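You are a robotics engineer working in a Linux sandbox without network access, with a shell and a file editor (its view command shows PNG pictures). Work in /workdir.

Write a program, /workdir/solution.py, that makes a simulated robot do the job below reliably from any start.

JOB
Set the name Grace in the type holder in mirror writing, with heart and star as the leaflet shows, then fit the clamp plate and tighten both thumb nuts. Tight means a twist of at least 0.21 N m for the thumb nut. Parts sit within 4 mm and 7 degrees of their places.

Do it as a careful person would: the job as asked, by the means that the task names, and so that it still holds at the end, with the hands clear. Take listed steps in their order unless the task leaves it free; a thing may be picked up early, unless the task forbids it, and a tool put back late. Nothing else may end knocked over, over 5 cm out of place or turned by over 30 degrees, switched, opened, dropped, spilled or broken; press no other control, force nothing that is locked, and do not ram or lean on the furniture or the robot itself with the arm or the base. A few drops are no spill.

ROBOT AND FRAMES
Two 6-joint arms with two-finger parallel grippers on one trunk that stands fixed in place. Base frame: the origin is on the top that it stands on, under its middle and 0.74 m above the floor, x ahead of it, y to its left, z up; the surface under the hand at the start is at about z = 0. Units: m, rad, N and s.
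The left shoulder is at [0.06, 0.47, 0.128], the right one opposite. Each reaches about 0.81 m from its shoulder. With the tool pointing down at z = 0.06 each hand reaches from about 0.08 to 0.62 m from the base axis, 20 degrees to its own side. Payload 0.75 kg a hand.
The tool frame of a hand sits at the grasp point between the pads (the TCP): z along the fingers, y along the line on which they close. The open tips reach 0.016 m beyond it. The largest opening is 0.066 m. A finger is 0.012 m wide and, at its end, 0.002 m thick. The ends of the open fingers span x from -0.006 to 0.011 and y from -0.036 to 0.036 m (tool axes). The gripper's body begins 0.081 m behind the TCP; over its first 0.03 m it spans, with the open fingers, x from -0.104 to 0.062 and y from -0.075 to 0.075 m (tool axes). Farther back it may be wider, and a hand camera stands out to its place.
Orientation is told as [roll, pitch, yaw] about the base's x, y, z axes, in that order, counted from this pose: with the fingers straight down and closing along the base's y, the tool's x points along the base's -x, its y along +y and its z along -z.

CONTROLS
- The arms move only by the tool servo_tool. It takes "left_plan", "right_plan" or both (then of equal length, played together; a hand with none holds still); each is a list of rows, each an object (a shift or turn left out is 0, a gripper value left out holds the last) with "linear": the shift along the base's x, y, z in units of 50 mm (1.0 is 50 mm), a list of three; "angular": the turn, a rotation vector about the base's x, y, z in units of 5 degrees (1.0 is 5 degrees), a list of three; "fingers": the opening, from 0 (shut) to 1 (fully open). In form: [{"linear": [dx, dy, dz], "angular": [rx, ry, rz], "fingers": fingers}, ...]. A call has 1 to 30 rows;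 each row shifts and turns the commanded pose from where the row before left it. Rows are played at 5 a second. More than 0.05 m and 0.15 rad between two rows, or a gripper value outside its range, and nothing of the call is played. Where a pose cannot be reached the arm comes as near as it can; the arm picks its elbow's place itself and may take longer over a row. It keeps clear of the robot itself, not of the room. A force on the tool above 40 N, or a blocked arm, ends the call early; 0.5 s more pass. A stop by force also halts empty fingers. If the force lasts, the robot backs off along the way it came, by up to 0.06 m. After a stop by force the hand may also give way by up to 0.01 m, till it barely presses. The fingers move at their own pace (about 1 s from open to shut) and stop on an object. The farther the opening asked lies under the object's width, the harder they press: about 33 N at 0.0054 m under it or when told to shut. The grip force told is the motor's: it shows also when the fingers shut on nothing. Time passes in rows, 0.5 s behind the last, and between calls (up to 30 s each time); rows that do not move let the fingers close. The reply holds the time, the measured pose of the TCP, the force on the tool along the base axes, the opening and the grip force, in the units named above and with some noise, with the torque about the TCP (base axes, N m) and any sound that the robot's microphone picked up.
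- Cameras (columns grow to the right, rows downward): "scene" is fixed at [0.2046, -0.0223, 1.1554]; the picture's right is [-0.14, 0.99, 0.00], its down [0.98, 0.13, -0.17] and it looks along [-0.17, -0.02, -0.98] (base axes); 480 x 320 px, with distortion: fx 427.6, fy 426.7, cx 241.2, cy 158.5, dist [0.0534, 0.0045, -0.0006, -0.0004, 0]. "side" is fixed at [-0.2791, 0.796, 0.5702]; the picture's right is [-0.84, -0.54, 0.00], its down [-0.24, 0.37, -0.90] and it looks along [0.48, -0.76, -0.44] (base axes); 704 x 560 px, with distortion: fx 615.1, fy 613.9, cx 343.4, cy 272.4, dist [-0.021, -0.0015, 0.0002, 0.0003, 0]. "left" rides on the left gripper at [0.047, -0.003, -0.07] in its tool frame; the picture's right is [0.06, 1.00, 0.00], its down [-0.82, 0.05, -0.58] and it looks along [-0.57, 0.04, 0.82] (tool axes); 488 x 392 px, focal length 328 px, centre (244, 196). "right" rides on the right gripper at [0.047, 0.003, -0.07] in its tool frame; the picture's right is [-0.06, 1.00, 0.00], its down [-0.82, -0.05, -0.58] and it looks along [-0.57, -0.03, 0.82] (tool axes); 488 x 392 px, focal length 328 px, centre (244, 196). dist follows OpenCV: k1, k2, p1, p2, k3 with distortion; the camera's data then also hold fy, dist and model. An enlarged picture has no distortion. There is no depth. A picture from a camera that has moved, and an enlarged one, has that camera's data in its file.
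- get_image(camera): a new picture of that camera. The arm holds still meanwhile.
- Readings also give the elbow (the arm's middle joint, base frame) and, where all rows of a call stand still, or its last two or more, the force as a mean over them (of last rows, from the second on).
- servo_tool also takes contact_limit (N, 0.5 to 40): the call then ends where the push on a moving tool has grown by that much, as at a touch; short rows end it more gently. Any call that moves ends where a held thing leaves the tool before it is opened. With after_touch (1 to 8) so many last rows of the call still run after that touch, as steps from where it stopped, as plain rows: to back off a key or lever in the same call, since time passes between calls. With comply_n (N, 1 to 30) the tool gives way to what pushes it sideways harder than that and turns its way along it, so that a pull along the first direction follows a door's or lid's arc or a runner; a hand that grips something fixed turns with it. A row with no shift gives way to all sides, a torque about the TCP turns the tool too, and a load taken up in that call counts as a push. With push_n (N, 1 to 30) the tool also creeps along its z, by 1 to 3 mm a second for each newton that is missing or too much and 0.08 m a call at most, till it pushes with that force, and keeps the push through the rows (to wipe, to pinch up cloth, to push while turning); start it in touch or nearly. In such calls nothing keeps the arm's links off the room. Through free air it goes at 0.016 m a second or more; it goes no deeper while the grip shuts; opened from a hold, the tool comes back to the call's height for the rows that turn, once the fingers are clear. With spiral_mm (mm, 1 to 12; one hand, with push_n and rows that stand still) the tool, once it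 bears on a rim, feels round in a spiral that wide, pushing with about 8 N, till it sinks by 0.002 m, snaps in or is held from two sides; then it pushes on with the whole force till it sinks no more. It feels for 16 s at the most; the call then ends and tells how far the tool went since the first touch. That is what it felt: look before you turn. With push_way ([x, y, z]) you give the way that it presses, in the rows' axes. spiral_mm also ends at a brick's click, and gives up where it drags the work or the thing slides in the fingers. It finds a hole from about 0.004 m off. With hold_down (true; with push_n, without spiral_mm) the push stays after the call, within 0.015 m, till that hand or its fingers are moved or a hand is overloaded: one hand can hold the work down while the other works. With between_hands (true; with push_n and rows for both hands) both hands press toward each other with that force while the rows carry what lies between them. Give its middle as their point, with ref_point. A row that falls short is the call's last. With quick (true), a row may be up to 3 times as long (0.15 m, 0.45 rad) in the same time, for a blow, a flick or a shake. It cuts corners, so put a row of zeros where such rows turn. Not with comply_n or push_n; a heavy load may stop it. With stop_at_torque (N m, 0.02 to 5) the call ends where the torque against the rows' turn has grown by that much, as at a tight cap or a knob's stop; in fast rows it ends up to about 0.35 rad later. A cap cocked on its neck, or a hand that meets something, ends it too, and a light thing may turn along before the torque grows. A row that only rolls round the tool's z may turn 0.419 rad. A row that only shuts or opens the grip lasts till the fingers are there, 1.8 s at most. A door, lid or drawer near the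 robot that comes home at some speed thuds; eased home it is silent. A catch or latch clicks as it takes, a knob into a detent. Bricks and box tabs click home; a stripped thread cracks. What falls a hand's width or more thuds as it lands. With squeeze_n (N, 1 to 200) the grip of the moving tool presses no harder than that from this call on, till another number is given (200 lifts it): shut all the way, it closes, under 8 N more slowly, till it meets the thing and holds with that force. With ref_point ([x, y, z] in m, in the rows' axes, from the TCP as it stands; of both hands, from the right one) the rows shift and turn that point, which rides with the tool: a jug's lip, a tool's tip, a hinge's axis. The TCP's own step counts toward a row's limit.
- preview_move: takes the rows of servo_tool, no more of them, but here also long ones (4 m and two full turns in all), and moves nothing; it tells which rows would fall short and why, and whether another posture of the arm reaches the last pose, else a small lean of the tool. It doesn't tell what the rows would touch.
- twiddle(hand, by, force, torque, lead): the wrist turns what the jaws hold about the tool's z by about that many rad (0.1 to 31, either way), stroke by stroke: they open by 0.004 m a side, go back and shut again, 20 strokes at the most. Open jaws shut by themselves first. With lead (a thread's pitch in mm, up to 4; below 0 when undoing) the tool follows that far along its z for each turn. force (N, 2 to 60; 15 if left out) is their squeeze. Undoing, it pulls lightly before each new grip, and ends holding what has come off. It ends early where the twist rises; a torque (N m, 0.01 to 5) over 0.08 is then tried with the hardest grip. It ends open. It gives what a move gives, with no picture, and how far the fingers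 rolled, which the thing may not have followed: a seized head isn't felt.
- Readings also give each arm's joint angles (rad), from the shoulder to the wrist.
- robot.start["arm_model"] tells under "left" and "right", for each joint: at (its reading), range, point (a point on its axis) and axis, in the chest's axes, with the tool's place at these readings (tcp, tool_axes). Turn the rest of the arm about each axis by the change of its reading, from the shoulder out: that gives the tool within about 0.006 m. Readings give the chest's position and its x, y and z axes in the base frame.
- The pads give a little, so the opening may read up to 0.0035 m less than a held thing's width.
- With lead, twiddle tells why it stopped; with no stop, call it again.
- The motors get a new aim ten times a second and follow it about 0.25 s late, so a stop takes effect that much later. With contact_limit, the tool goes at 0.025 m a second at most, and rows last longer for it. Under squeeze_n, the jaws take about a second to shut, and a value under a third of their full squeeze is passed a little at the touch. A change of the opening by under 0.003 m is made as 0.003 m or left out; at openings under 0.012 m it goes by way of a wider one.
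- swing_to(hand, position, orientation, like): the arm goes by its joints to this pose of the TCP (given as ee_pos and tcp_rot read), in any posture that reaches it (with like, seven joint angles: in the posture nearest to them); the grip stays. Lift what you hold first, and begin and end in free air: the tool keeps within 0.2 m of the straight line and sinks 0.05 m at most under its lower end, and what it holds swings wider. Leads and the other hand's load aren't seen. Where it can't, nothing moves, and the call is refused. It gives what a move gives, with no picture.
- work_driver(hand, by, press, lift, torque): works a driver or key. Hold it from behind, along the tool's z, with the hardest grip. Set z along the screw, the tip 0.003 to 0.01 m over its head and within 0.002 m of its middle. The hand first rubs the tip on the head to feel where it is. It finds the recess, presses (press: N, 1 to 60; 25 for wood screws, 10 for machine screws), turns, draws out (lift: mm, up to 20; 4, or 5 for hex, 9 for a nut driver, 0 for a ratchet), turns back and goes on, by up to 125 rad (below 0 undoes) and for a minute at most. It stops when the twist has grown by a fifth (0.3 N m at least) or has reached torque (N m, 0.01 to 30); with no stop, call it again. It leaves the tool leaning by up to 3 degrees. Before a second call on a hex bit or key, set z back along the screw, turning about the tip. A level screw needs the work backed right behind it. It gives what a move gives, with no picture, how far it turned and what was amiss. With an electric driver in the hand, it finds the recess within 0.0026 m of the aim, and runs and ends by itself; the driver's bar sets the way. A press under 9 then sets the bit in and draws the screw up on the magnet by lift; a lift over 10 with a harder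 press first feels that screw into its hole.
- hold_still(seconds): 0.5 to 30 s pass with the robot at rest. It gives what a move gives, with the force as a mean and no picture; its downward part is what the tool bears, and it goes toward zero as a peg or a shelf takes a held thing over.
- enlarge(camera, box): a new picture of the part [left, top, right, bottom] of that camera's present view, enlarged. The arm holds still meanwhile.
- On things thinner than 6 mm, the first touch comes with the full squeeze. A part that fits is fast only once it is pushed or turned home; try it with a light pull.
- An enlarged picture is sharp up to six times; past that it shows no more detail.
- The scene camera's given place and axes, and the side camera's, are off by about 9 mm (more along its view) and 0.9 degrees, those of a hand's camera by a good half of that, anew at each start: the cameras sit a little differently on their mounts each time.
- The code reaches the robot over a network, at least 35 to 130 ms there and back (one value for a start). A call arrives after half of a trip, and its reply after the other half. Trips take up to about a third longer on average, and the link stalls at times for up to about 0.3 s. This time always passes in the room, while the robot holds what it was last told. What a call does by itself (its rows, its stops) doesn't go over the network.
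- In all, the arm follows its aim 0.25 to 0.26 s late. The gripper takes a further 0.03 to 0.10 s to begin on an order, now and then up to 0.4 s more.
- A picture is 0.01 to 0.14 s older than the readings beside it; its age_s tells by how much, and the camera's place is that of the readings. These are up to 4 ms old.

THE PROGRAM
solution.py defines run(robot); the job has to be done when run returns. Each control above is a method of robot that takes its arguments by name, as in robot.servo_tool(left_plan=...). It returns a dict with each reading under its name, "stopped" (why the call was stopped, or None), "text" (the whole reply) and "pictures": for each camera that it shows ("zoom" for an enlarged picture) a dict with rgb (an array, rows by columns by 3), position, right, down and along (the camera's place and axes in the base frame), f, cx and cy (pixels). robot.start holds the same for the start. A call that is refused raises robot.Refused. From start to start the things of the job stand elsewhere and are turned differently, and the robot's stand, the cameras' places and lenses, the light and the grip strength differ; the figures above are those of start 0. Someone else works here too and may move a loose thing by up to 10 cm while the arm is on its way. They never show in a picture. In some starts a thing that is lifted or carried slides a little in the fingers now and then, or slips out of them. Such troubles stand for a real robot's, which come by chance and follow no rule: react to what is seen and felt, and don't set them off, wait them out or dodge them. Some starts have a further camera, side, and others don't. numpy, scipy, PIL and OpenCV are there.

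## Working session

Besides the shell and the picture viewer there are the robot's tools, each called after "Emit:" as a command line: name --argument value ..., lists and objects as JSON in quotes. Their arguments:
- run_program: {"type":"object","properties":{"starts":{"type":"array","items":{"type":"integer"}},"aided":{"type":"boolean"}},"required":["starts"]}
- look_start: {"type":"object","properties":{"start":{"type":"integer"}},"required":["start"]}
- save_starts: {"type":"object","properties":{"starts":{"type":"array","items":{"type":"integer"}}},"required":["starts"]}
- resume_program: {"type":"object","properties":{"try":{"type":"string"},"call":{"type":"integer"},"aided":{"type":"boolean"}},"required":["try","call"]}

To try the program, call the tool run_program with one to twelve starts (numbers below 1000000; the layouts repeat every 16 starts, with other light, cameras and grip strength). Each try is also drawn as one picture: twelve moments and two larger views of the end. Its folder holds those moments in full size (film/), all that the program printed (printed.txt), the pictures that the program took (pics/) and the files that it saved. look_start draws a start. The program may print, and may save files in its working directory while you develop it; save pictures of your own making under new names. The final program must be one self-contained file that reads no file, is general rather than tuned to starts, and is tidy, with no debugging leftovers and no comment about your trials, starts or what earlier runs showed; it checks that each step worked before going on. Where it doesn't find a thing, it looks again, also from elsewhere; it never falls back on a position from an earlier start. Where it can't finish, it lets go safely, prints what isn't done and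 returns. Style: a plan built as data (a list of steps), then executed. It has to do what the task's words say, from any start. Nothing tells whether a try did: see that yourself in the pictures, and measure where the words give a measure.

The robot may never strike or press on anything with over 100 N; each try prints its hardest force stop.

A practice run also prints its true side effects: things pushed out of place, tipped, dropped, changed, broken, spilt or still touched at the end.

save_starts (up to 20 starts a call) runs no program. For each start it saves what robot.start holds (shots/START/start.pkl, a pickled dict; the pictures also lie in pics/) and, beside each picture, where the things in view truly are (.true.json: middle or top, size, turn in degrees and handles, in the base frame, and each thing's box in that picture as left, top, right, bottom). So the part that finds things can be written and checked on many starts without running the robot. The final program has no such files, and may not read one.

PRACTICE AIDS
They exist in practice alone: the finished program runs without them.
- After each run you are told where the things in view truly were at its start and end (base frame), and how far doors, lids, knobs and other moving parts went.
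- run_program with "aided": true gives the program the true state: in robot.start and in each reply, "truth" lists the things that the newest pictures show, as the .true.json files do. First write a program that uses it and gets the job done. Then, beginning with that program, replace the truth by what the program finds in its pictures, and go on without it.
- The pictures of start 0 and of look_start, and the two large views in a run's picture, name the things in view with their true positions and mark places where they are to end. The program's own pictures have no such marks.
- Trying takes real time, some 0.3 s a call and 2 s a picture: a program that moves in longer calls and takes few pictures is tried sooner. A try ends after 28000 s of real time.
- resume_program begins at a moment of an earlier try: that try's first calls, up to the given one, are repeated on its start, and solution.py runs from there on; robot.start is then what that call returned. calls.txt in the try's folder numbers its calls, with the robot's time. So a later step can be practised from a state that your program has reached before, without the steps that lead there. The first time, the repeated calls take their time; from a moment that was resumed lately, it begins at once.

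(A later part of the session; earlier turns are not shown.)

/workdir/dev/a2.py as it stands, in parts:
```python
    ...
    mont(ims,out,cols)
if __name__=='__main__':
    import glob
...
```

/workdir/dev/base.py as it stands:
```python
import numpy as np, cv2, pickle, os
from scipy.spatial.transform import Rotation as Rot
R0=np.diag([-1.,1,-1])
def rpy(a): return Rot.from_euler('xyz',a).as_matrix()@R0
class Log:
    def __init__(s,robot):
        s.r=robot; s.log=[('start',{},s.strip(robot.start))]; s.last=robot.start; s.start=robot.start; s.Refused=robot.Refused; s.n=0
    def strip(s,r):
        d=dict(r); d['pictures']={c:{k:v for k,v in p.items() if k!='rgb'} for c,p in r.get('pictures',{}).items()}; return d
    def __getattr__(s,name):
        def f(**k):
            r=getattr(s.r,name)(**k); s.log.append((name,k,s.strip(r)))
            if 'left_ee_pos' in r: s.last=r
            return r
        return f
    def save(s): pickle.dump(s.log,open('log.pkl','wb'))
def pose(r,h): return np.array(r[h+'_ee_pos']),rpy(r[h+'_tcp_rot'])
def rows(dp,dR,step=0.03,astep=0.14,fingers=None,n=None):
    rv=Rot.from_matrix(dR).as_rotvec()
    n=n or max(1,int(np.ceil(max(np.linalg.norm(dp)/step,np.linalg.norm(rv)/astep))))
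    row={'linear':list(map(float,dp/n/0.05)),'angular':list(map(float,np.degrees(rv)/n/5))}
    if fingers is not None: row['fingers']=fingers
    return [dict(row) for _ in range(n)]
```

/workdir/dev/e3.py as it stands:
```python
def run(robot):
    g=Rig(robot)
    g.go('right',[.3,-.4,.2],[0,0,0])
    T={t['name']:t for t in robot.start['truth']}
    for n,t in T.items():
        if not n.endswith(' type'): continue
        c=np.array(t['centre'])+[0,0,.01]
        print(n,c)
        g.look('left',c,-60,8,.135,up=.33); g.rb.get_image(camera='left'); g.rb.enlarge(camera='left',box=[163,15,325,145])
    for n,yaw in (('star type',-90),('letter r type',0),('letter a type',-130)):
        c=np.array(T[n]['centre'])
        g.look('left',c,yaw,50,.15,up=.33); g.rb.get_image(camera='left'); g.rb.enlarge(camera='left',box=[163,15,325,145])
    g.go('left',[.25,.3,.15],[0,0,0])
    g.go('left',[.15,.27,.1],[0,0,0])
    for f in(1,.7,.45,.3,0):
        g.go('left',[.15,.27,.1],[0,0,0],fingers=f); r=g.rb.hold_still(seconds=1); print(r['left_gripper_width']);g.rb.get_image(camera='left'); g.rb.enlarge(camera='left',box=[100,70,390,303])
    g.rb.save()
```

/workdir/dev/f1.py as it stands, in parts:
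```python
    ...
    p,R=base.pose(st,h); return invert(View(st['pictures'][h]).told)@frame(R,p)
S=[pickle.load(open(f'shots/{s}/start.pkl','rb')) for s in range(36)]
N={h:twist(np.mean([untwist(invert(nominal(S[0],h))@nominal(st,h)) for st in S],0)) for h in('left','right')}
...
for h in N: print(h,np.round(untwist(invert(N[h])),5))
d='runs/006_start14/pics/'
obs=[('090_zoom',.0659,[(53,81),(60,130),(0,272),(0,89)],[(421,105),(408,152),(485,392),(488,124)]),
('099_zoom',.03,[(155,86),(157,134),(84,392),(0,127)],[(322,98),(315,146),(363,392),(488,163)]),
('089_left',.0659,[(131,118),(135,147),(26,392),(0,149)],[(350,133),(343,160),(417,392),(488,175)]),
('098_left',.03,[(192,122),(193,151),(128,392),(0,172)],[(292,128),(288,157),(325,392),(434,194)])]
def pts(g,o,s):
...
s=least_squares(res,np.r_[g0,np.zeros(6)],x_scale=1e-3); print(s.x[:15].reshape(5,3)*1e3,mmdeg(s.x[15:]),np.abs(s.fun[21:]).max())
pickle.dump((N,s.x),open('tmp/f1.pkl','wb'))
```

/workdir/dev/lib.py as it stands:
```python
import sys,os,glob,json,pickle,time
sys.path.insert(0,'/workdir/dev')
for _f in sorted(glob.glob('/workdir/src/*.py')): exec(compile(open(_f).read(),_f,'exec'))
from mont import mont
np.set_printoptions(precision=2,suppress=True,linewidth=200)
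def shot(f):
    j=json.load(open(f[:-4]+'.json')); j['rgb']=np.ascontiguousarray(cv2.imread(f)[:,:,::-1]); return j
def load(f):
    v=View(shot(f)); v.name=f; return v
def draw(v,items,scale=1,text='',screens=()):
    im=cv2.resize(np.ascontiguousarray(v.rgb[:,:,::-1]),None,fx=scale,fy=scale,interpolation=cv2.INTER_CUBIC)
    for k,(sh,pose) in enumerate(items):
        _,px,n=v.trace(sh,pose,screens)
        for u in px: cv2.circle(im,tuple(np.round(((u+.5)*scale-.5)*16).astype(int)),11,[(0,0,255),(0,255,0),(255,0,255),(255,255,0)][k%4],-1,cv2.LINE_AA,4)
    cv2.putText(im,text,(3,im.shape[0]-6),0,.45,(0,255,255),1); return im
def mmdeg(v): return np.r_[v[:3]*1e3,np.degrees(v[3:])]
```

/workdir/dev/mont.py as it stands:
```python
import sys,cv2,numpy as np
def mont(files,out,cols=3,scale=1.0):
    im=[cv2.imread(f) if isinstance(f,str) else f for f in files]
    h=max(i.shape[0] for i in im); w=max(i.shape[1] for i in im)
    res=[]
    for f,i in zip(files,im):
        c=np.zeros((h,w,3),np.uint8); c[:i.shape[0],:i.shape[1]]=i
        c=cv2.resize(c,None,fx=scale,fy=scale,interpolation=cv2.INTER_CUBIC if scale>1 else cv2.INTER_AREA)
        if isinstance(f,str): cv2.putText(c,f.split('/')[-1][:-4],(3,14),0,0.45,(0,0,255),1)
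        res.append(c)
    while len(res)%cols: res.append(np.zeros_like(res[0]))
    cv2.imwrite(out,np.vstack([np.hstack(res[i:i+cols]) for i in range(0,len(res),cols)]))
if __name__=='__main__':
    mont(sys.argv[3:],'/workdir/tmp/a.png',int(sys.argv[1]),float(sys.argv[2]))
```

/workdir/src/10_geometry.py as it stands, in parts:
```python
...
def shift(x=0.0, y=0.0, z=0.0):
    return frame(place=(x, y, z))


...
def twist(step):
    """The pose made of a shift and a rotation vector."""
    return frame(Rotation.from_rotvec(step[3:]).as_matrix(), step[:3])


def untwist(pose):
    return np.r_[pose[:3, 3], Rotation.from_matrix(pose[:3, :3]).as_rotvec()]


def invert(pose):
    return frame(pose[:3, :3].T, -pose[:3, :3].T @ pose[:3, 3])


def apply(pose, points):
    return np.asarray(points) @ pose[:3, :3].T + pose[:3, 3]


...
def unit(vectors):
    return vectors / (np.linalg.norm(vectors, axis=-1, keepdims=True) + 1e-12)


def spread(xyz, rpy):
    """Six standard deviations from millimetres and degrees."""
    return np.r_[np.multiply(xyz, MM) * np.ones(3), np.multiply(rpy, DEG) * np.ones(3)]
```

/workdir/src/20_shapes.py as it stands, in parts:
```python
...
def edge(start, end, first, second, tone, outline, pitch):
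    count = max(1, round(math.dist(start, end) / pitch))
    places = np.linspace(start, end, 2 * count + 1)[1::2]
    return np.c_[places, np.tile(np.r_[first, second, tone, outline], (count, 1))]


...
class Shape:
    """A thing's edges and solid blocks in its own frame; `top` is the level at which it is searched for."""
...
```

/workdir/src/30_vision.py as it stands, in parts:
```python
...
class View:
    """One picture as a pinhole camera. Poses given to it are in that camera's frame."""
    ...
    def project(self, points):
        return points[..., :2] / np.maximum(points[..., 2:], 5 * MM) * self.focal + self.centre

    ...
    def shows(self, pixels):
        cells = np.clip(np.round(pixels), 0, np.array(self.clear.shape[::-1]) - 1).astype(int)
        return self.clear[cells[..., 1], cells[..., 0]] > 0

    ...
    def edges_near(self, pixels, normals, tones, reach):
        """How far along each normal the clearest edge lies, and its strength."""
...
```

View /workdir/tmp/a.png

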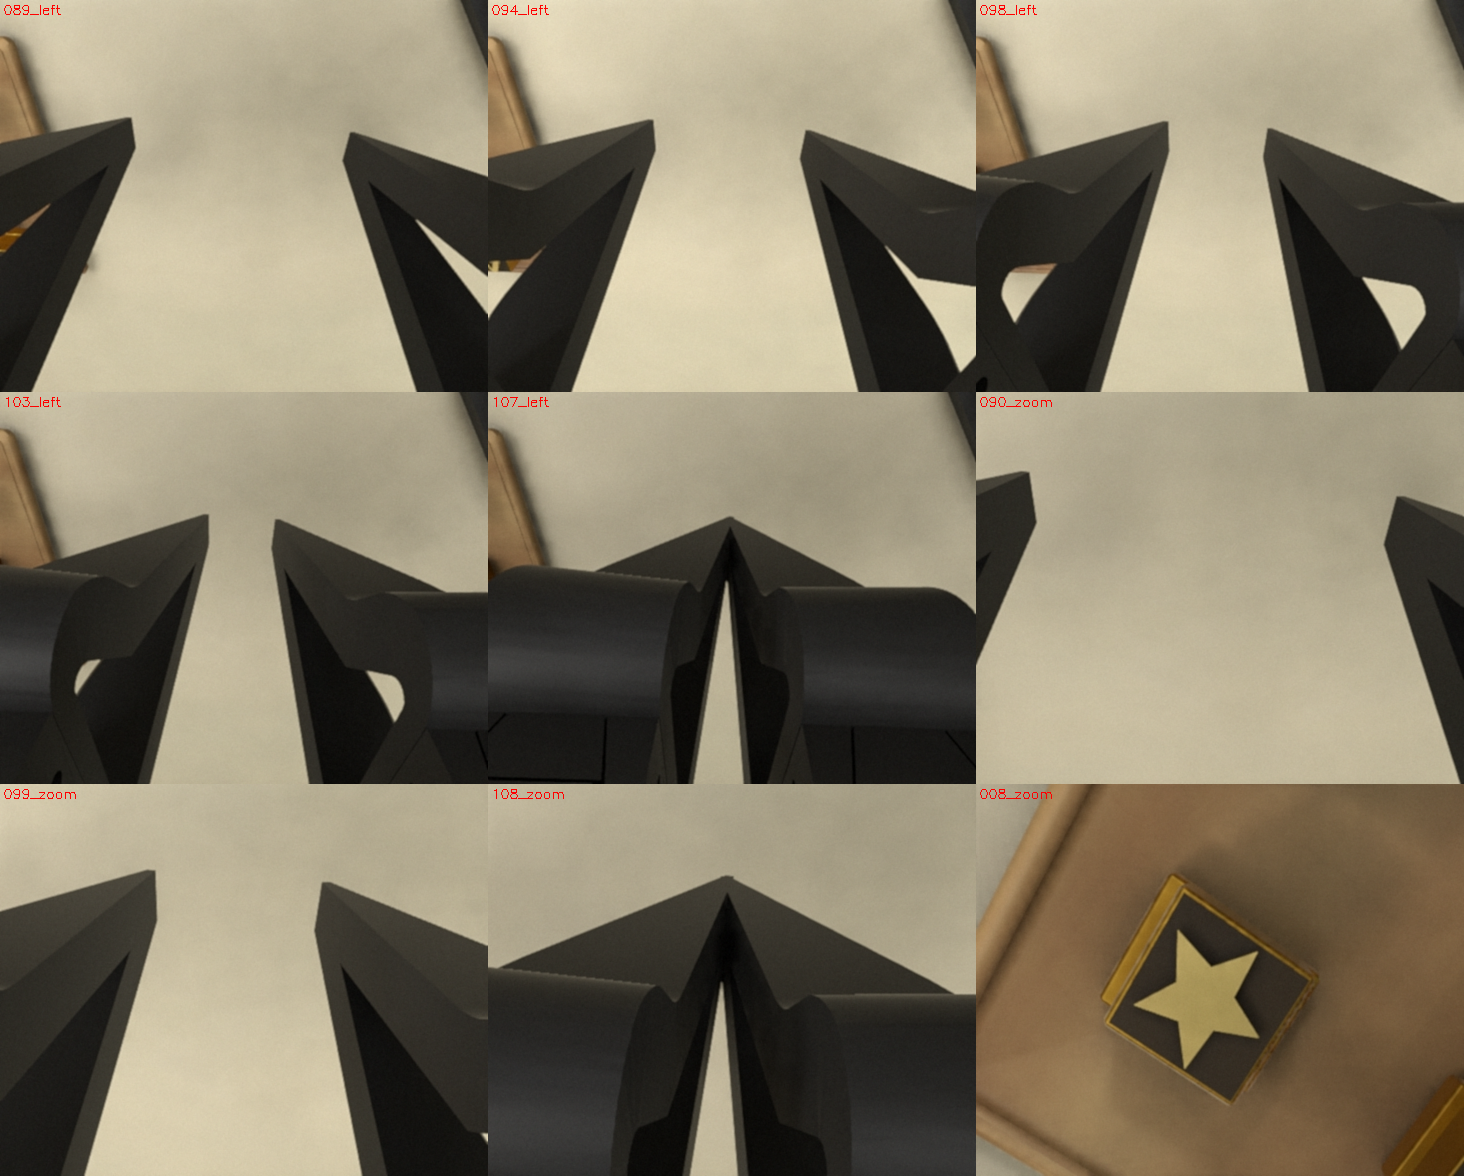

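```bash
cd /workdir && cat > dev/f2.py <<'EOF'
from lib import *
from scipy.optimize import least_squares
import base
S=[pickle.load(open(f'shots/{s}/start.pkl','rb')) for s in range(36)]
N,x=pickle.load(open('tmp/f1.pkl','rb'))
G=x[:15].reshape(5,3).copy(); G[:,2]-=0.004
def lines(G,o):
    out=[]
    for s in(-1,1):
        P=G.copy(); P[:,1]=s*(o/2+P[:,1]); out+=[(P[0],P[1],s,0),(P[1],P[2],s,1),(P[3],P[4],s,2)]
    return out
EYE=np.array([.047,0,-.07])
def shape(G,o,lim=(1,1,1)):
    E=[]
    for a,b,s,k in lines(G,o):
        b=a+(b-a)*lim[k]
        n=unit(np.cross(b-a,EYE-a)); ref=np.array([1,0,1.]) if k==2 else np.array([0,-s,0.]); n*=np.sign(n@ref)
        f=np.cross(n,unit(b-a)); f*=np.sign(f@(EYE-a))
        a2,b2=a+(b-a)*(.12 if k==0 else .03),b-(b-a)*(.12 if k==0 else 0)
        E.append(edge(a2,b2,f,n,DARK,False,.0006 if k==0 else .002))
    return Shape(E)
if __name__=='__main__':
    ims=[];R={}
    for s in range(36):
        for h in('left','right'):
            v=View(S[s]['pictures'][h]); sh=shape(G,.0659)
            t=time.time()
            fs=[fit(sh,[v],N[h],spread(5,.6),reach=7*MM,start=shift(*d)@N[h]) for d in[(0,0,0),(.006,0,0),(-.006,0,0),(0,.006,0),(0,-.006,0)]]
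            f=max(fs,key=lambda f:f.count); R[s,h]=f.pose
            print(s,h,[round(g.share,2) for g in fs],mmdeg(untwist(invert(N[h])@f.pose)),round(time.time()-t,2))
            if s<6: ims.append(draw(v,[(sh,f.pose)]))
    mont(ims,'tmp/a.png',4,.8); pickle.dump(R,open('tmp/f2.pkl','wb'))
EOF
PYTHONPATH=dev python3 dev/f2.py | head -40
```

```text
Traceback (most recent call last):
  File "/workdir/dev/f2.py", line 1, in <module>
    from lib import *
  File "/workdir/dev/lib.py", line 3, in <module>
    for _f in sorted(glob.glob('/workdir/src/*.py')): exec(compile(open(_f).read(),_f,'exec'))
                                                      ~~~~^^^^^^^^^^^^^^^^^^^^^^^^^^^^^^^^^^^^
  File "/workdir/src/10_geometry.py", line 4, in <module>
    import cv2
ModuleNotFoundError: No module named 'cv2'
```

View /workdir/tmp/a.png

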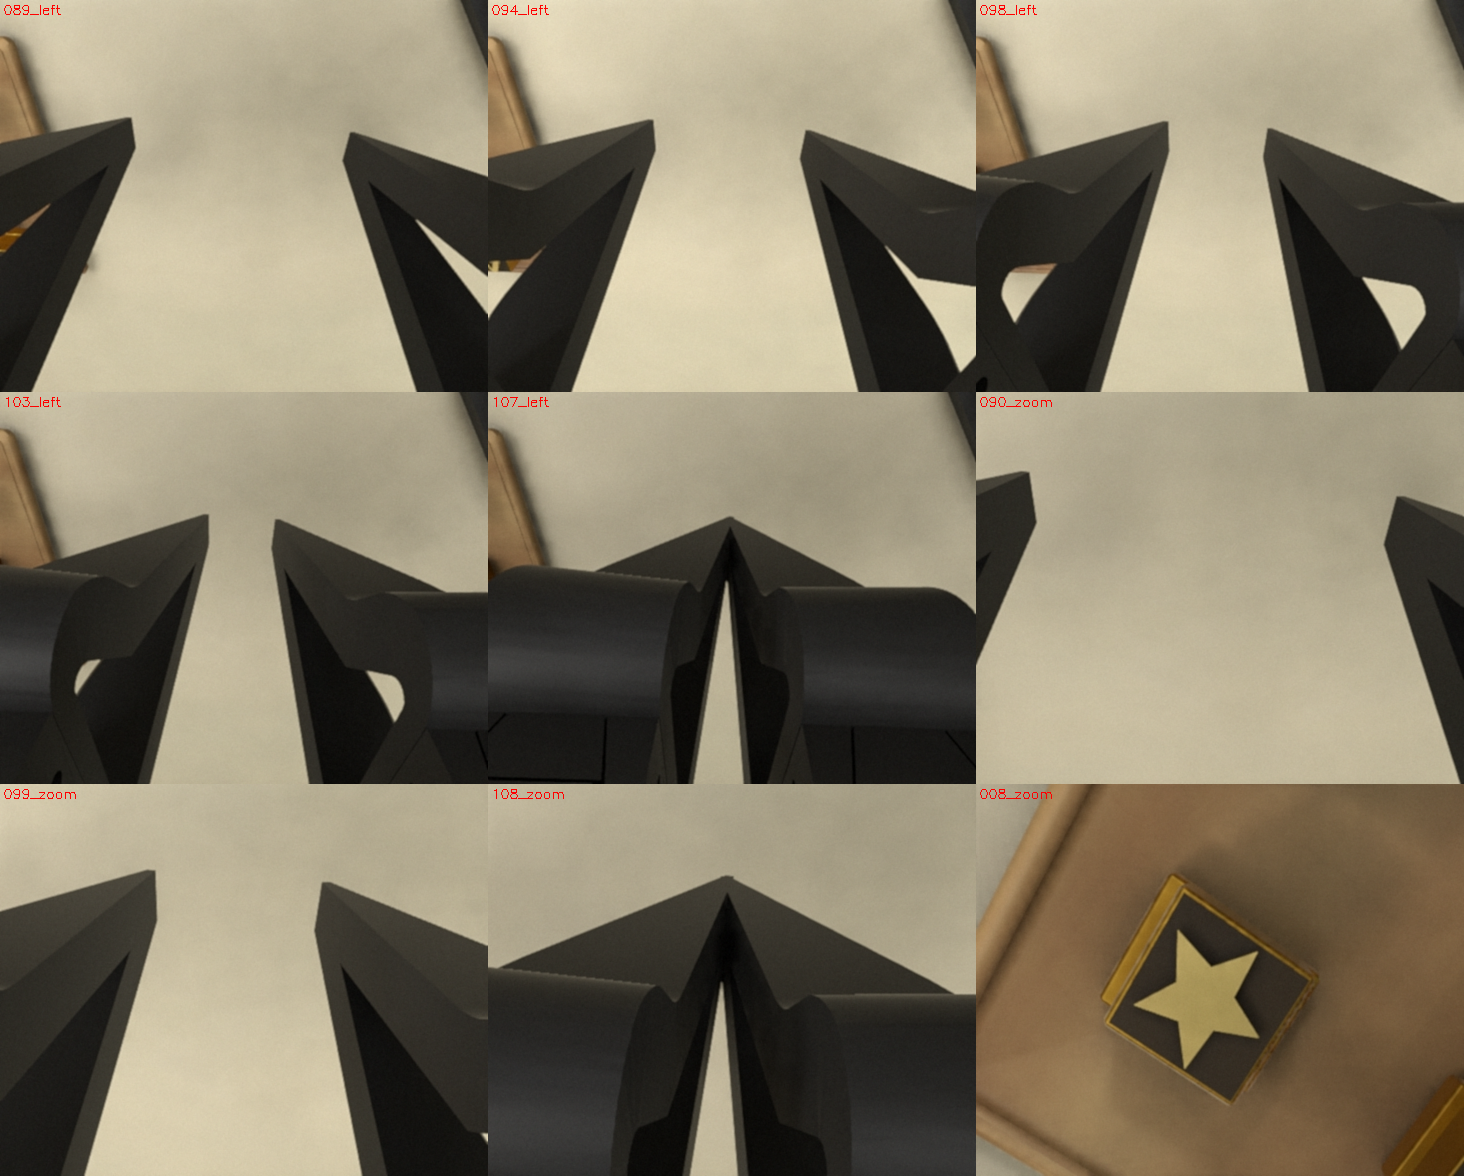

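```bash
cd /workdir && echo $PYTHONPATH; python3 dev/f2.py | head -40
```

```text
0 left [0.82, 0.75, 0.82, 0.82, 0.74] [-2.32 -2.92  0.14  0.31  0.43  0.16] 0.05
0 right [0.83, 0.83, 0.35, 0.84, 0.84] [-0.    5.08 -5.2  -0.23  0.83  0.13] 0.05
1 left [0.86, 0.86, 0.86, 0.86, 0.86] [ 1.19  2.04 -0.04 -0.29  0.72  0.27] 0.04
1 right [0.85, 0.45, 0.87, 0.85, 0.84] [ 1.21 -4.42 -2.95  0.57  1.05 -0.4 ] 0.04
2 left [0.93, 0.83, 0.92, 0.92, 0.82] [-4.42 -4.88  4.35  0.78  0.57 -0.12] 0.04
2 right [0.83, 0.83, 0.83, 0.83, 0.83] [ 0.84 -2.57  1.2  -0.24  0.65 -0.35] 0.05
3 left [0.91, 0.37, 0.9, 0.9, 0.9] [-1.23 -2.67 -4.4   0.13  1.03 -0.15] 0.05
3 right [0.97, 0.73, 0.97, 0.98, 0.97] [-3.78 -2.25 -6.22  0.23  0.74 -0.36] 0.05
4 left [0.52, 0.83, 0.52, 0.44, 0.82] [ 6.39  3.92 -9.39 -0.5   0.88  0.21] 0.04
4 right [1.0, 1.0, 0.83, 1.0, 0.83] [-7.58  3.14  6.92 -0.55  0.59 -0.22] 0.04
5 left [0.48, 0.33, 0.8, 0.5, 0.46] [  5.69  -7.32 -12.97  -0.78   0.33  -0.31] 0.04
5 right [0.73, 0.91, 0.29, 0.91, 0.55] [-4.32  6.12 -0.32 -0.33  0.25  0.  ] 0.04
6 left [0.84, 0.84, 0.84, 0.8, 0.84] [ 1.8  -1.62  2.81 -0.34  0.8   0.24] 0.05
6 right [0.37, 0.15, 0.88, 0.67, 0.88] [-1.06 -8.5  -4.85 -0.07  1.01 -0.09] 0.04
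7 left [0.81, 0.81, 0.36, 0.82, 0.82] [ 1.05  6.45 -4.2  -0.15  0.75  0.39] 0.04
7 right [0.87, 0.87, 0.87, 0.87, 0.48] [ 1.36 -1.45 -9.96  0.03  0.86 -0.05] 0.04
8 left [0.99, 0.77, 1.0, 0.99, 0.49] [-7.31 -1.88  1.53  0.07  0.75  0.18] 0.04
8 right [0.83, 0.55, 0.83, 0.83, 0.83] [ 3.04 -0.94 -5.01  0.06  1.24 -0.18] 0.04
9 left [0.86, 0.5, 0.86, 0.86, 0.86] [  0.87  -1.63 -10.15  -0.52   0.97   0.39] 0.04
9 right [0.92, 0.88, 0.92, 0.92, 0.92] [-3.15 -2.97  4.32  0.08  0.57 -0.35] 0.04
10 left [0.89, 0.89, 0.89, 0.89, 0.88] [-0.77 -0.2  -0.39 -0.22  0.71  0.26] 0.04
10 right [0.93, 0.28, 0.59, 0.93, 0.52] [-6.38 -5.5  -3.77  0.43  0.39 -0.35] 0.04
11 left [0.81, 0.81, 0.64, 0.8, 0.8] [ 2.05  3.84 -7.56  0.18  0.07  0.42] 0.04
11 right [0.84, 0.87, 0.83, 0.84, 0.84] [-3.77 -1.66  2.21 -0.05  0.28 -0.07] 0.04
12 left [0.86, 0.86, 0.86, 0.86, 0.51] [  0.77  -0.15 -13.61   0.16   0.72  -0.05] 0.05
12 right [0.94, 0.94, 0.82, 0.93, 0.94] [-2.95  1.38  0.33  0.04  0.63 -0.01] 0.04
13 left [0.96, 0.73, 0.96, 0.96, 0.96] [-2.89 -0.87 -8.41  0.35  0.73  0.02] 0.04
13 right [0.84, 0.84, 0.32, 0.42, 0.84] [ 3.65  4.56 -7.79 -0.6   1.03  0.1 ] 0.04
14 left [0.87, 0.87, 0.87, 0.87, 0.87] [-0.11 -0.92  4.41 -0.2   0.69  0.4 ] 0.04
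14 right [0.46, 0.36, 0.74, 0.4, 0.74] [ 5.27 -4.13 -8.32 -0.    0.92 -0.39] 0.04
15 left [0.9, 0.8, 0.9, 0.9, 0.9] [-2.28 -1.34  0.81  0.1   0.48 -0.03] 0.04
15 right [0.85, 0.85, 0.54, 0.77, 0.85] [ 2.18  2.09  2.66 -0.57  1.05  0.12] 0.04
16 left [0.86, 0.69, 0.87, 0.86, 0.27] [-5.15 -3.43 -1.61  0.5   0.52  0.07] 0.04
16 right [0.9, 0.9, 0.9, 0.9, 0.89] [-0.04  1.06 -5.78 -0.24  1.23  0.08] 0.04
17 left [1.0, 0.83, 0.86, 1.0, 0.86] [-8.67  3.02  6.58 -0.12  0.6  -0.33] 0.04
17 right [0.83, 0.83, 0.46, 0.83, 0.83] [-1.89  3.18  0.4   0.25  0.77 -0.48] 0.04
18 left [0.87, 0.87, 0.87, 0.86, 0.87] [ 1.28  1.06  0.7  -0.33  1.23  0.47] 0.04
18 right [0.99, 0.85, 0.99, 0.98, 0.45] [-6.36 -2.87  1.39  0.39  0.83 -0.14] 0.04
19 left [0.46, 0.81, 0.41, 0.4, 0.5] [  8.47   5.67 -13.66  -0.26   1.08  -0.18] 0.04
19 right [0.85, 0.85, 0.4, 0.85, 0.85] [ 0.82  3.16 -6.51 -0.15  1.2   0.28] 0.04
```

```bash
cd /workdir && cat > dev/f3.py <<'EOF'
from f2 import *
R=pickle.load(open('tmp/f2.pkl','rb'))
d='runs/006_start14/pics/'
V={k:[(View(S[k[0]]['pictures'][k[1]]),S[k[0]][k[1]+'_gripper_width'])] for k in R}
V[14,'left']+=[(load(d+f+'.png'),o) for f,o in(('089_left',.0659),('090_zoom',.0659),('094_left',.046),('095_zoom',.046),('098_left',.03),('099_zoom',.03),('103_left',.0199),('104_zoom',.0199))]
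keys=list(R); G0=G.copy()
def obs(G,k,reach):
    out=[]
    for v,o in V[k]:
        for j,(a,b,s,e) in enumerate(lines(G,o)):
            t=np.linspace(*[(.2,.8,8),(.05,1,25),(.03,.6 if o>.04 else .3,20)][e]); P=a+(b-a)*t[:,None]; u=v.project(apply(R[k],P)); w=unit(u[-1]-u[0]); n=np.array([w[1],-w[0]])
            n*=np.sign(n@([0,-1] if e==2 else [-s,0]))
            ok=v.shows(u)
            if not ok.any(): continue
            u=u[ok]; dd,m=v.edges_near(u,np.tile(n,(len(u),1)),np.tile(DARK,(len(u),1)),reach); q=(u+n*dd[:,None])[m>.1]
            if len(q)>3: out.append((v,o,j,np.c_[(q-v.centre)/v.focal,np.ones(len(q))]))
    return out
def rk(G,T,O):
    r=[]
    for v,o,j,q in O:
        a,b,_,_=lines(G,o)[j]; n=np.cross(apply(T,a),apply(T,b)); r.append(q@n/np.linalg.norm(n[:2])*328)
    return np.concatenate(r)
for it,reach in enumerate((8,6,4,3,2,2,2)):
    O={k:obs(G,k,reach) for k in keys}
    for _ in range(3):
        n=15+6*len(keys); H=np.zeros((n,n)); g=np.zeros(n); allr=[]
        for i,k in enumerate(keys):
            r=rk(G,R[k],O[k]); allr.append(r); w=1/(1+(r/(reach*.3))**2)**2/.5**2*.3
            J=np.array([(rk(G+1e-6*e.reshape(5,3),R[k],O[k])-r)/1e-6 for e in np.eye(15)]+[(rk(G,twist(1e-6*e)@R[k],O[k])-r)/1e-6 for e in np.eye(6)]).T
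            ix=np.r_[:15,15+6*i:21+6*i]; H[np.ix_(ix,ix)]+=J.T@(w[:,None]*J); g[ix]-=J.T@(w*r)
            p=1/spread(4,.35)**2; H[ix[15:],ix[15:]]+=p; g[ix[15:]]-=p*untwist(R[k]@invert(N[k[1]]))
        p=np.full(15,1/.02**2); p[[8,14]]=1e12; p[11]=1e12; H[range(15),range(15)]+=p; g[:15]-=p*(G-G0).ravel()
        x=np.linalg.solve(H,g); G=G+x[:15].reshape(5,3)
        for i,k in enumerate(keys): R[k]=twist(x[15+6*i:21+6*i])@R[k]
    allr=np.concatenate(allr); print(it,np.percentile(abs(allr),[50,90,99]),(G*1e3).round(2).tolist())
E=np.array([mmdeg(untwist(R[k]@invert(N[k[1]]))) for k in keys]); print(E[::2].mean(0),E[1::2].mean(0),E.std(0),abs(E).max(0))
print('14',mmdeg(untwist(R[14,'left']@invert(N['left']))))
for v,o,j,q in O[14,'left']: 
    r=rk(G,R[14,'left'],[(v,o,j,q)]); print((o,j,round(r.mean(),2),round(r.std(),2)),end=' ' if j<5 else '\n')
pickle.dump((G,R),open('tmp/f3.pkl','wb'))
EOF
time python3 dev/f3.py 2>&1 | sed 's/np.float64//g'
```

```text
0 [0.08 0.21 3.12] [[7.84, 0.01, 16.74], [-2.11, -0.01, 16.76], [-24.3, 6.18, -44.0], [8.31, 3.72, 13.39], [17.91, 24.16, -34.0]]
1 [0.07 0.21 0.86] [[7.86, 0.03, 16.78], [-2.1, -0.02, 16.75], [-24.29, 6.18, -44.0], [8.31, 3.71, 13.39], [17.95, 24.06, -34.0]]
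2 [0.07 0.2  0.5 ] [[7.85, 0.02, 16.76], [-2.09, -0.02, 16.75], [-24.29, 6.18, -44.0], [8.31, 3.72, 13.39], [17.95, 24.08, -34.0]]
3 [0.07 0.2  0.44] [[7.85, 0.03, 16.77], [-2.1, -0.02, 16.76], [-24.27, 6.18, -44.0], [8.29, 3.76, 13.39], [17.95, 24.05, -34.0]]
4 [0.07 0.2  0.43] [[7.85, 0.03, 16.76], [-2.11, -0.01, 16.77], [-24.22, 6.15, -44.0], [8.29, 3.79, 13.39], [17.95, 24.05, -34.0]]
5 [0.07 0.21 0.44] [[7.85, 0.02, 16.76], [-2.11, -0.02, 16.76], [-24.23, 6.15, -44.0], [8.28, 3.8, 13.39], [17.96, 24.02, -34.0]]
6 [0.07 0.21 0.44] [[7.85, 0.03, 16.77], [-2.11, -0.01, 16.77], [-24.23, 6.15, -44.0], [8.28, 3.8, 13.39], [17.96, 24.03, -34.0]]
[ 0.4  -0.14 -0.68  0.   -0.21  0.07] [-0.36  0.19  0.7   0.02  0.24  0.02] [3.21 2.71 6.14 0.2  0.3  0.33] [ 8.8   6.48 15.1   0.48  0.63  1.04]
14 [-0.4  -4.54  5.49 -0.32 -0.32  0.42]
(0.0659, 1, (0.03), (0.11)) (0.0659, 2, (0.19), (0.42)) (0.0659, 3, (-0.02), (0.04)) (0.0659, 4, (-0.12), (0.28)) (0.0659, 5, (-0.04), (0.06))
(0.0659, 0, (0.02), (0.05)) (0.0659, 1, (-0.02), (0.18)) (0.0659, 2, (0.04), (0.07)) (0.0659, 3, (0.01), (0.04)) (0.0659, 4, (-0.28), (0.06)) (0.0659, 5, (-0.01), (0.11))
(0.0659, 0, (-0.22), (0.06)) (0.0659, 1, (-0.12), (0.05)) (0.0659, 3, (0.17), (0.06)) (0.0659, 4, (-0.07), (0.04)) (0.0659, 5, (-0.29), (0.02))
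(0.046, 0, (-0.1), (0.1)) (0.046, 1, (-0.0), (0.05)) (0.046, 2, (-0.06), (0.06)) (0.046, 3, (0.15), (0.06)) (0.046, 4, (-0.09), (0.05)) (0.046, 5, (0.2), (0.06))
(0.046, 0, (-0.28), (0.09)) (0.046, 1, (-0.22), (0.03)) (0.046, 2, (0.19), (0.04)) (0.046, 3, (0.34), (0.05)) (0.046, 4, (0.13), (0.02)) (0.046, 5, (-0.03), (0.03))
(0.03, 0, (-0.02), (0.09)) (0.03, 1, (0.05), (0.04)) (0.03, 2, (-0.03), (0.04)) (0.03, 3, (0.17), (0.04)) (0.03, 4, (-0.07), (0.06)) (0.03, 5, (0.33), (0.07))
(0.03, 0, (-0.2), (0.06)) (0.03, 1, (-0.14), (0.03)) (0.03, 2, (0.17), (0.04)) (0.03, 3, (0.31), (0.06)) (0.03, 4, (0.13), (0.03)) (0.03, 5, (0.14), (0.04))
(0.0199, 0, (0.21), (0.09)) (0.0199, 1, (0.3), (0.08)) (0.0199, 2, (0.0), (0.04)) (0.0199, 3, (0.0), (0.05)) (0.0199, 4, (-0.26), (0.06)) (0.0199, 5, (0.4), (0.06))
(0.0199, 0, (-0.04), (0.08)) (0.0199, 1, (0.07), (0.05)) (0.0199, 2, (0.23), (0.02)) (0.0199, 3, (0.18), (0.06)) (0.0199, 4, (-0.05), (0.03)) (0.0199, 5, (0.16), (0.04))
real	0m8.160s
user	0m7.823s
sys	0m0.405s
```

```bash
cd /workdir; d=runs/005_start14/pics; python3 dev/mont.py 4 .95 $d/006_right.png $d/007_zoom.png $d/013_right.png $d/014_zoom.png $d/020_right.png $d/021_zoom.png $d/027_right.png $d/028_zoom.png $d/034_right.png $d/035_zoom.png $d/040_right.png $d/041_zoom.png; cp tmp/a.png tmp/b.png; python3 dev/mont.py 4 .95 $d/047_right.png $d/048_zoom.png $d/054_right.png $d/055_zoom.png $d/061_right.png $d/062_zoom.png $d/068_right.png $d/069_zoom.png $d/076_left.png $d/077_zoom.png $d/083_left.png $d/084_zoom.png
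```

```text
(no output)
```

View /workdir/tmp/b.png

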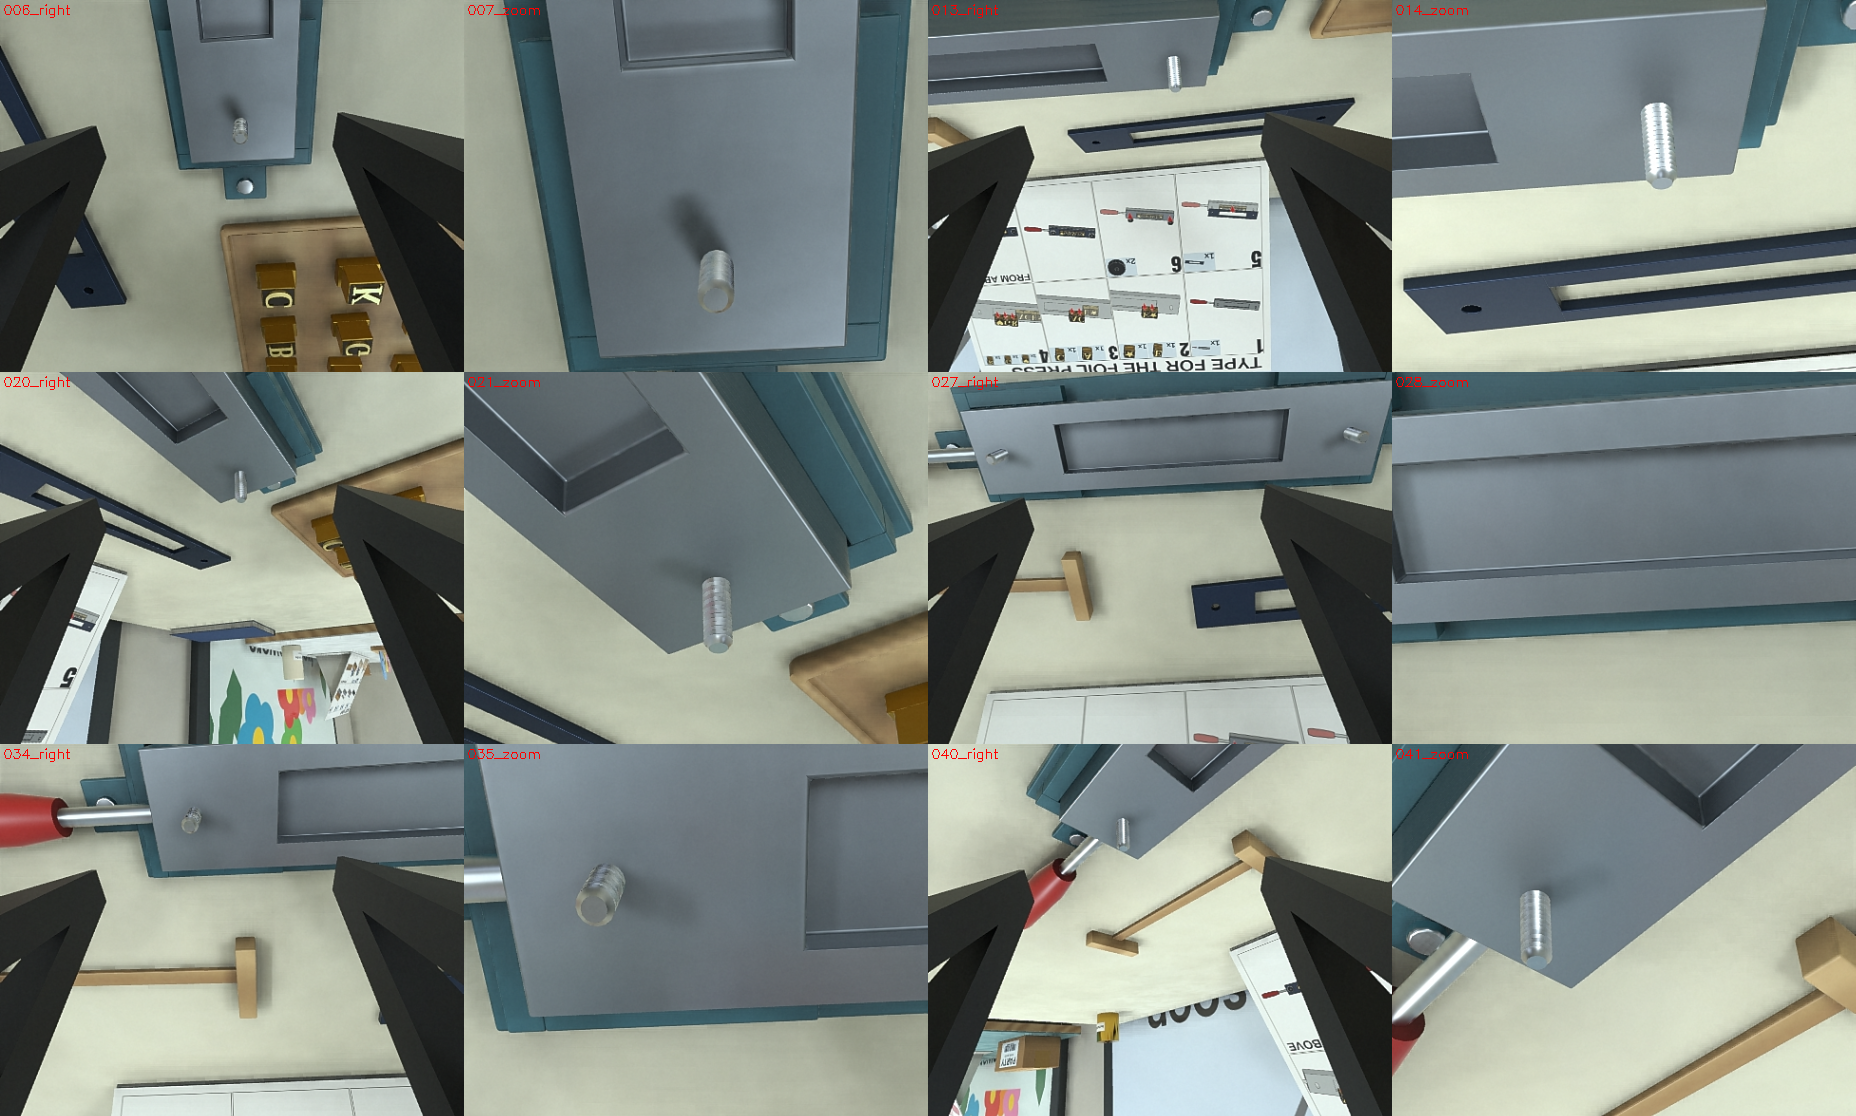

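View /workdir/tmp/a.png

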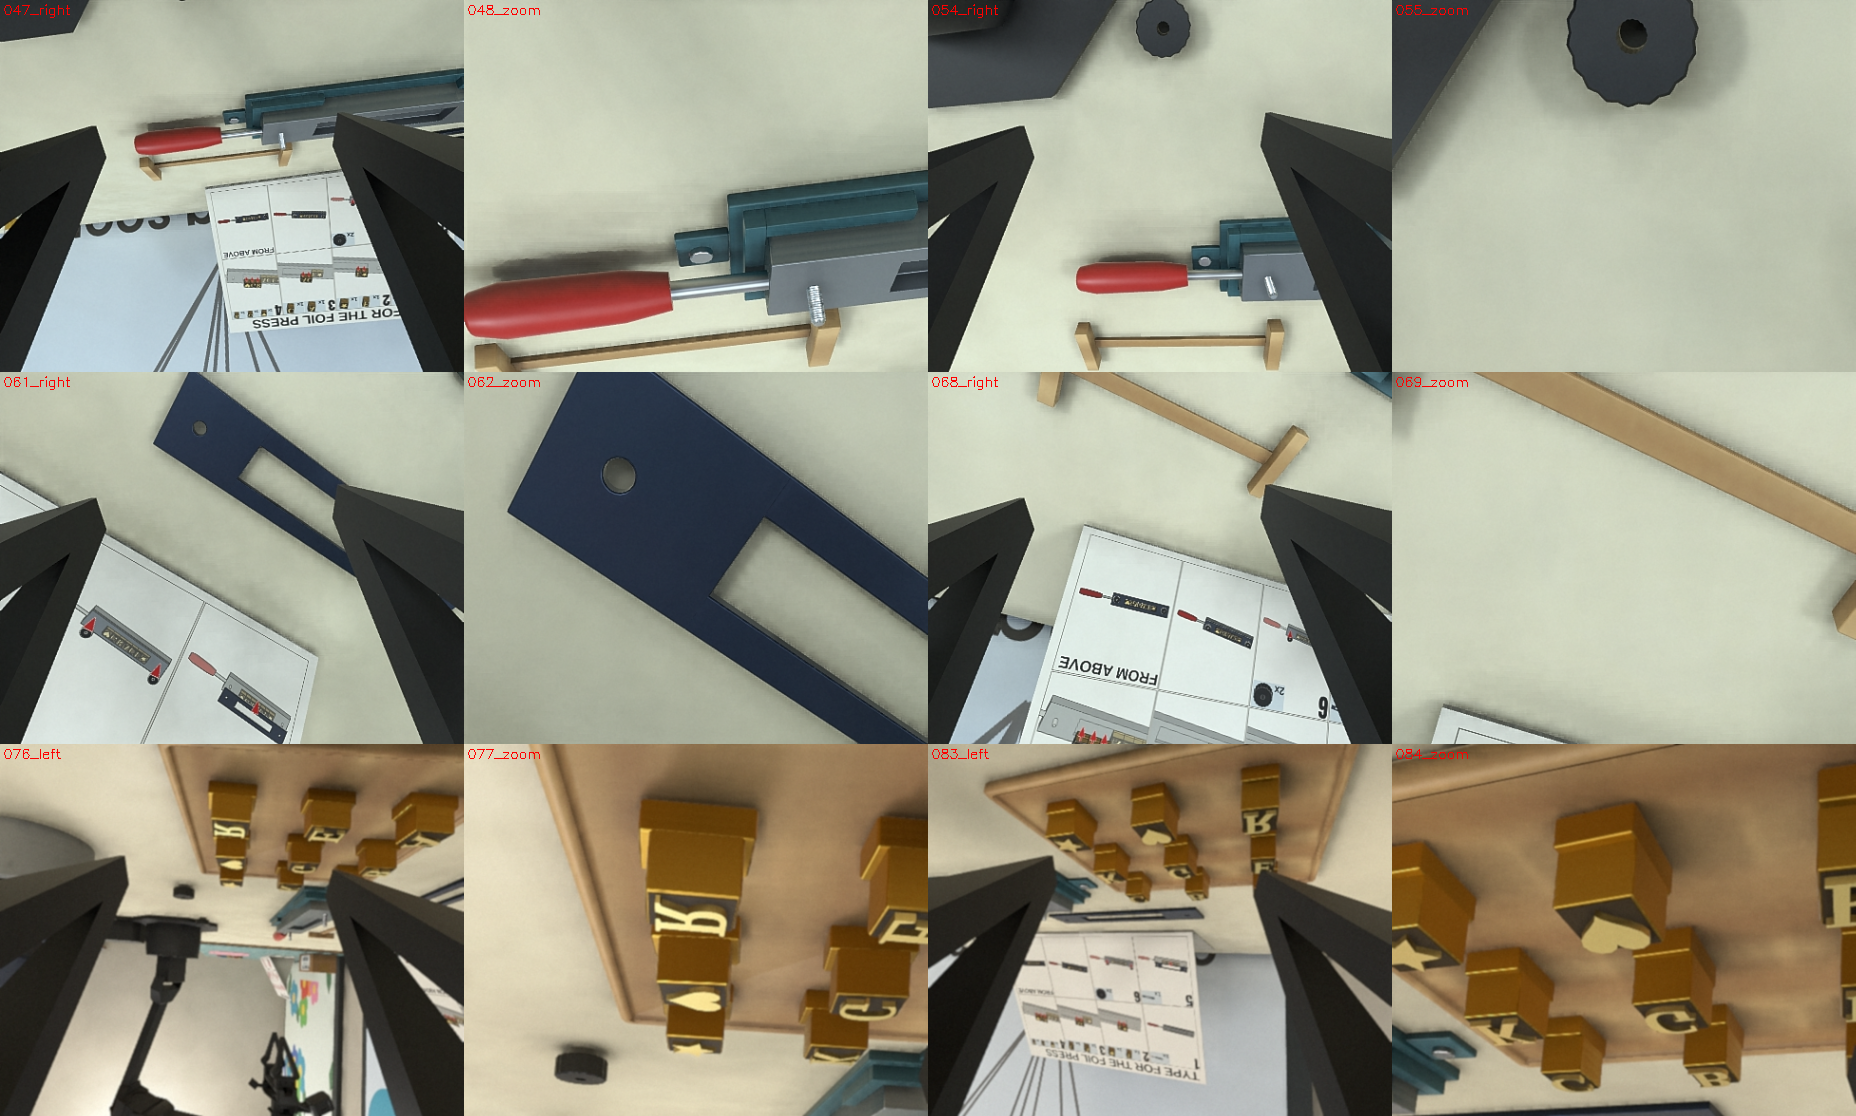

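```bash
cd /workdir && python3 - <<'EOF'
import pickle,numpy as np
GL,XX=pickle.load(open('tmp/glyphs.pkl','rb'))
for n,ps in GL.items():
    a=np.vstack(ps)*1e3; print(n,len(ps),[len(p) for p in ps],a.min(0).round(2),a.max(0).round(2),(a.max(0)-a.min(0)).round(2))
import json,glob
for s in range(16):
    T={}
    for f in glob.glob(f'shots/{s}/pics/*.true.json'):
        j=json.load(open(f))
        for t in (j if isinstance(j,list) else j.get('things',j)):
            T.setdefault(t['name'],[]); 
            k=tuple(t.get('middle',t.get('top')))
            if k not in [x[0] for x in T[t['name']]]: T[t['name']].append((k,t.get('turn')))
    print(s,{k:v for k,v in T.items() if any(w in k for w in('plate','nut','holder','case','leaflet'))})
EOF
head -c 900 shots/1/pics/000_scene.true.json
```

```text
A 2 [24, 6] [-7.75 -8.18] [7.8 7.8] [15.55 15.98]
B 3 [27, 12, 11] [-6.47 -8.19] [6.52 7.8 ] [12.99 15.99]
C 1 [39] [-6.75 -8.19] [6.82 7.81] [13.57 16.01]
E 1 [38] [-6.17 -8.15] [6.31 8.21] [12.48 16.37]
G 1 [45] [-7.6  -8.21] [7.68 8.21] [15.28 16.42]
K 1 [37] [-8.2  -8.16] [8.27 8.2 ] [16.47 16.35]
R 2 [29, 12] [-7.33 -8.15] [7.37 8.2 ] [14.7  16.35]
heart 1 [21] [-8.46 -7.91] [8.54 8.22] [17.   16.13]
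star 1 [14] [-8.87 -8.23] [8.86 8.09] [17.73 16.32]
{"time_s": 0.0, "things": [{"name": "star type", "centre": [0.237, 0.039, 0.017], "size": [0.02, 0.026, 0.023], "yaw": -94.0, "tilt": 0, "foot_top_z": [0.005, 0.028], "box": [197, 167, 206, 176]}, {"name": "letter e type", "centre": [0.297, 0.145, 0.017], "size": [0.015, 0.026, 0.023], "yaw": -97.0, "tilt": 0, "foot_top_z": [0.005, 0.028], "box": [168, 146, 175, 155]}, {"name": "letter c type", "centre": [0.341, 0.031, 0.017], "size": [0.017, 0.026, 0.023], "yaw": -94.0, "tilt": 0, "foot_top_z": [0.005, 0.028], "box": [204, 137, 211, 146]}, {"name": "letter a type", "centre": [0.349, 0.141, 0.017], "size": [0.019, 0.026, 0.023], "yaw": -97.0, "tilt": 0, "foot_top_z": [0.005, 0.028], "box": [171, 131, 179, 141]}, {"name": "letter r type", "centre": [0.246, 0.149, 0.017], "size": [0.017, 0.026, 0.023], "yaw": -97.0, "tilt": 0, "foot_top_z": [0.005, 0.028], "box": [164, 162, 172, 171]}, {"nTraceback (most recent call last):
  File "<stdin>", line 12, in <module>
TypeError: 'NoneType' object is not iterable
```

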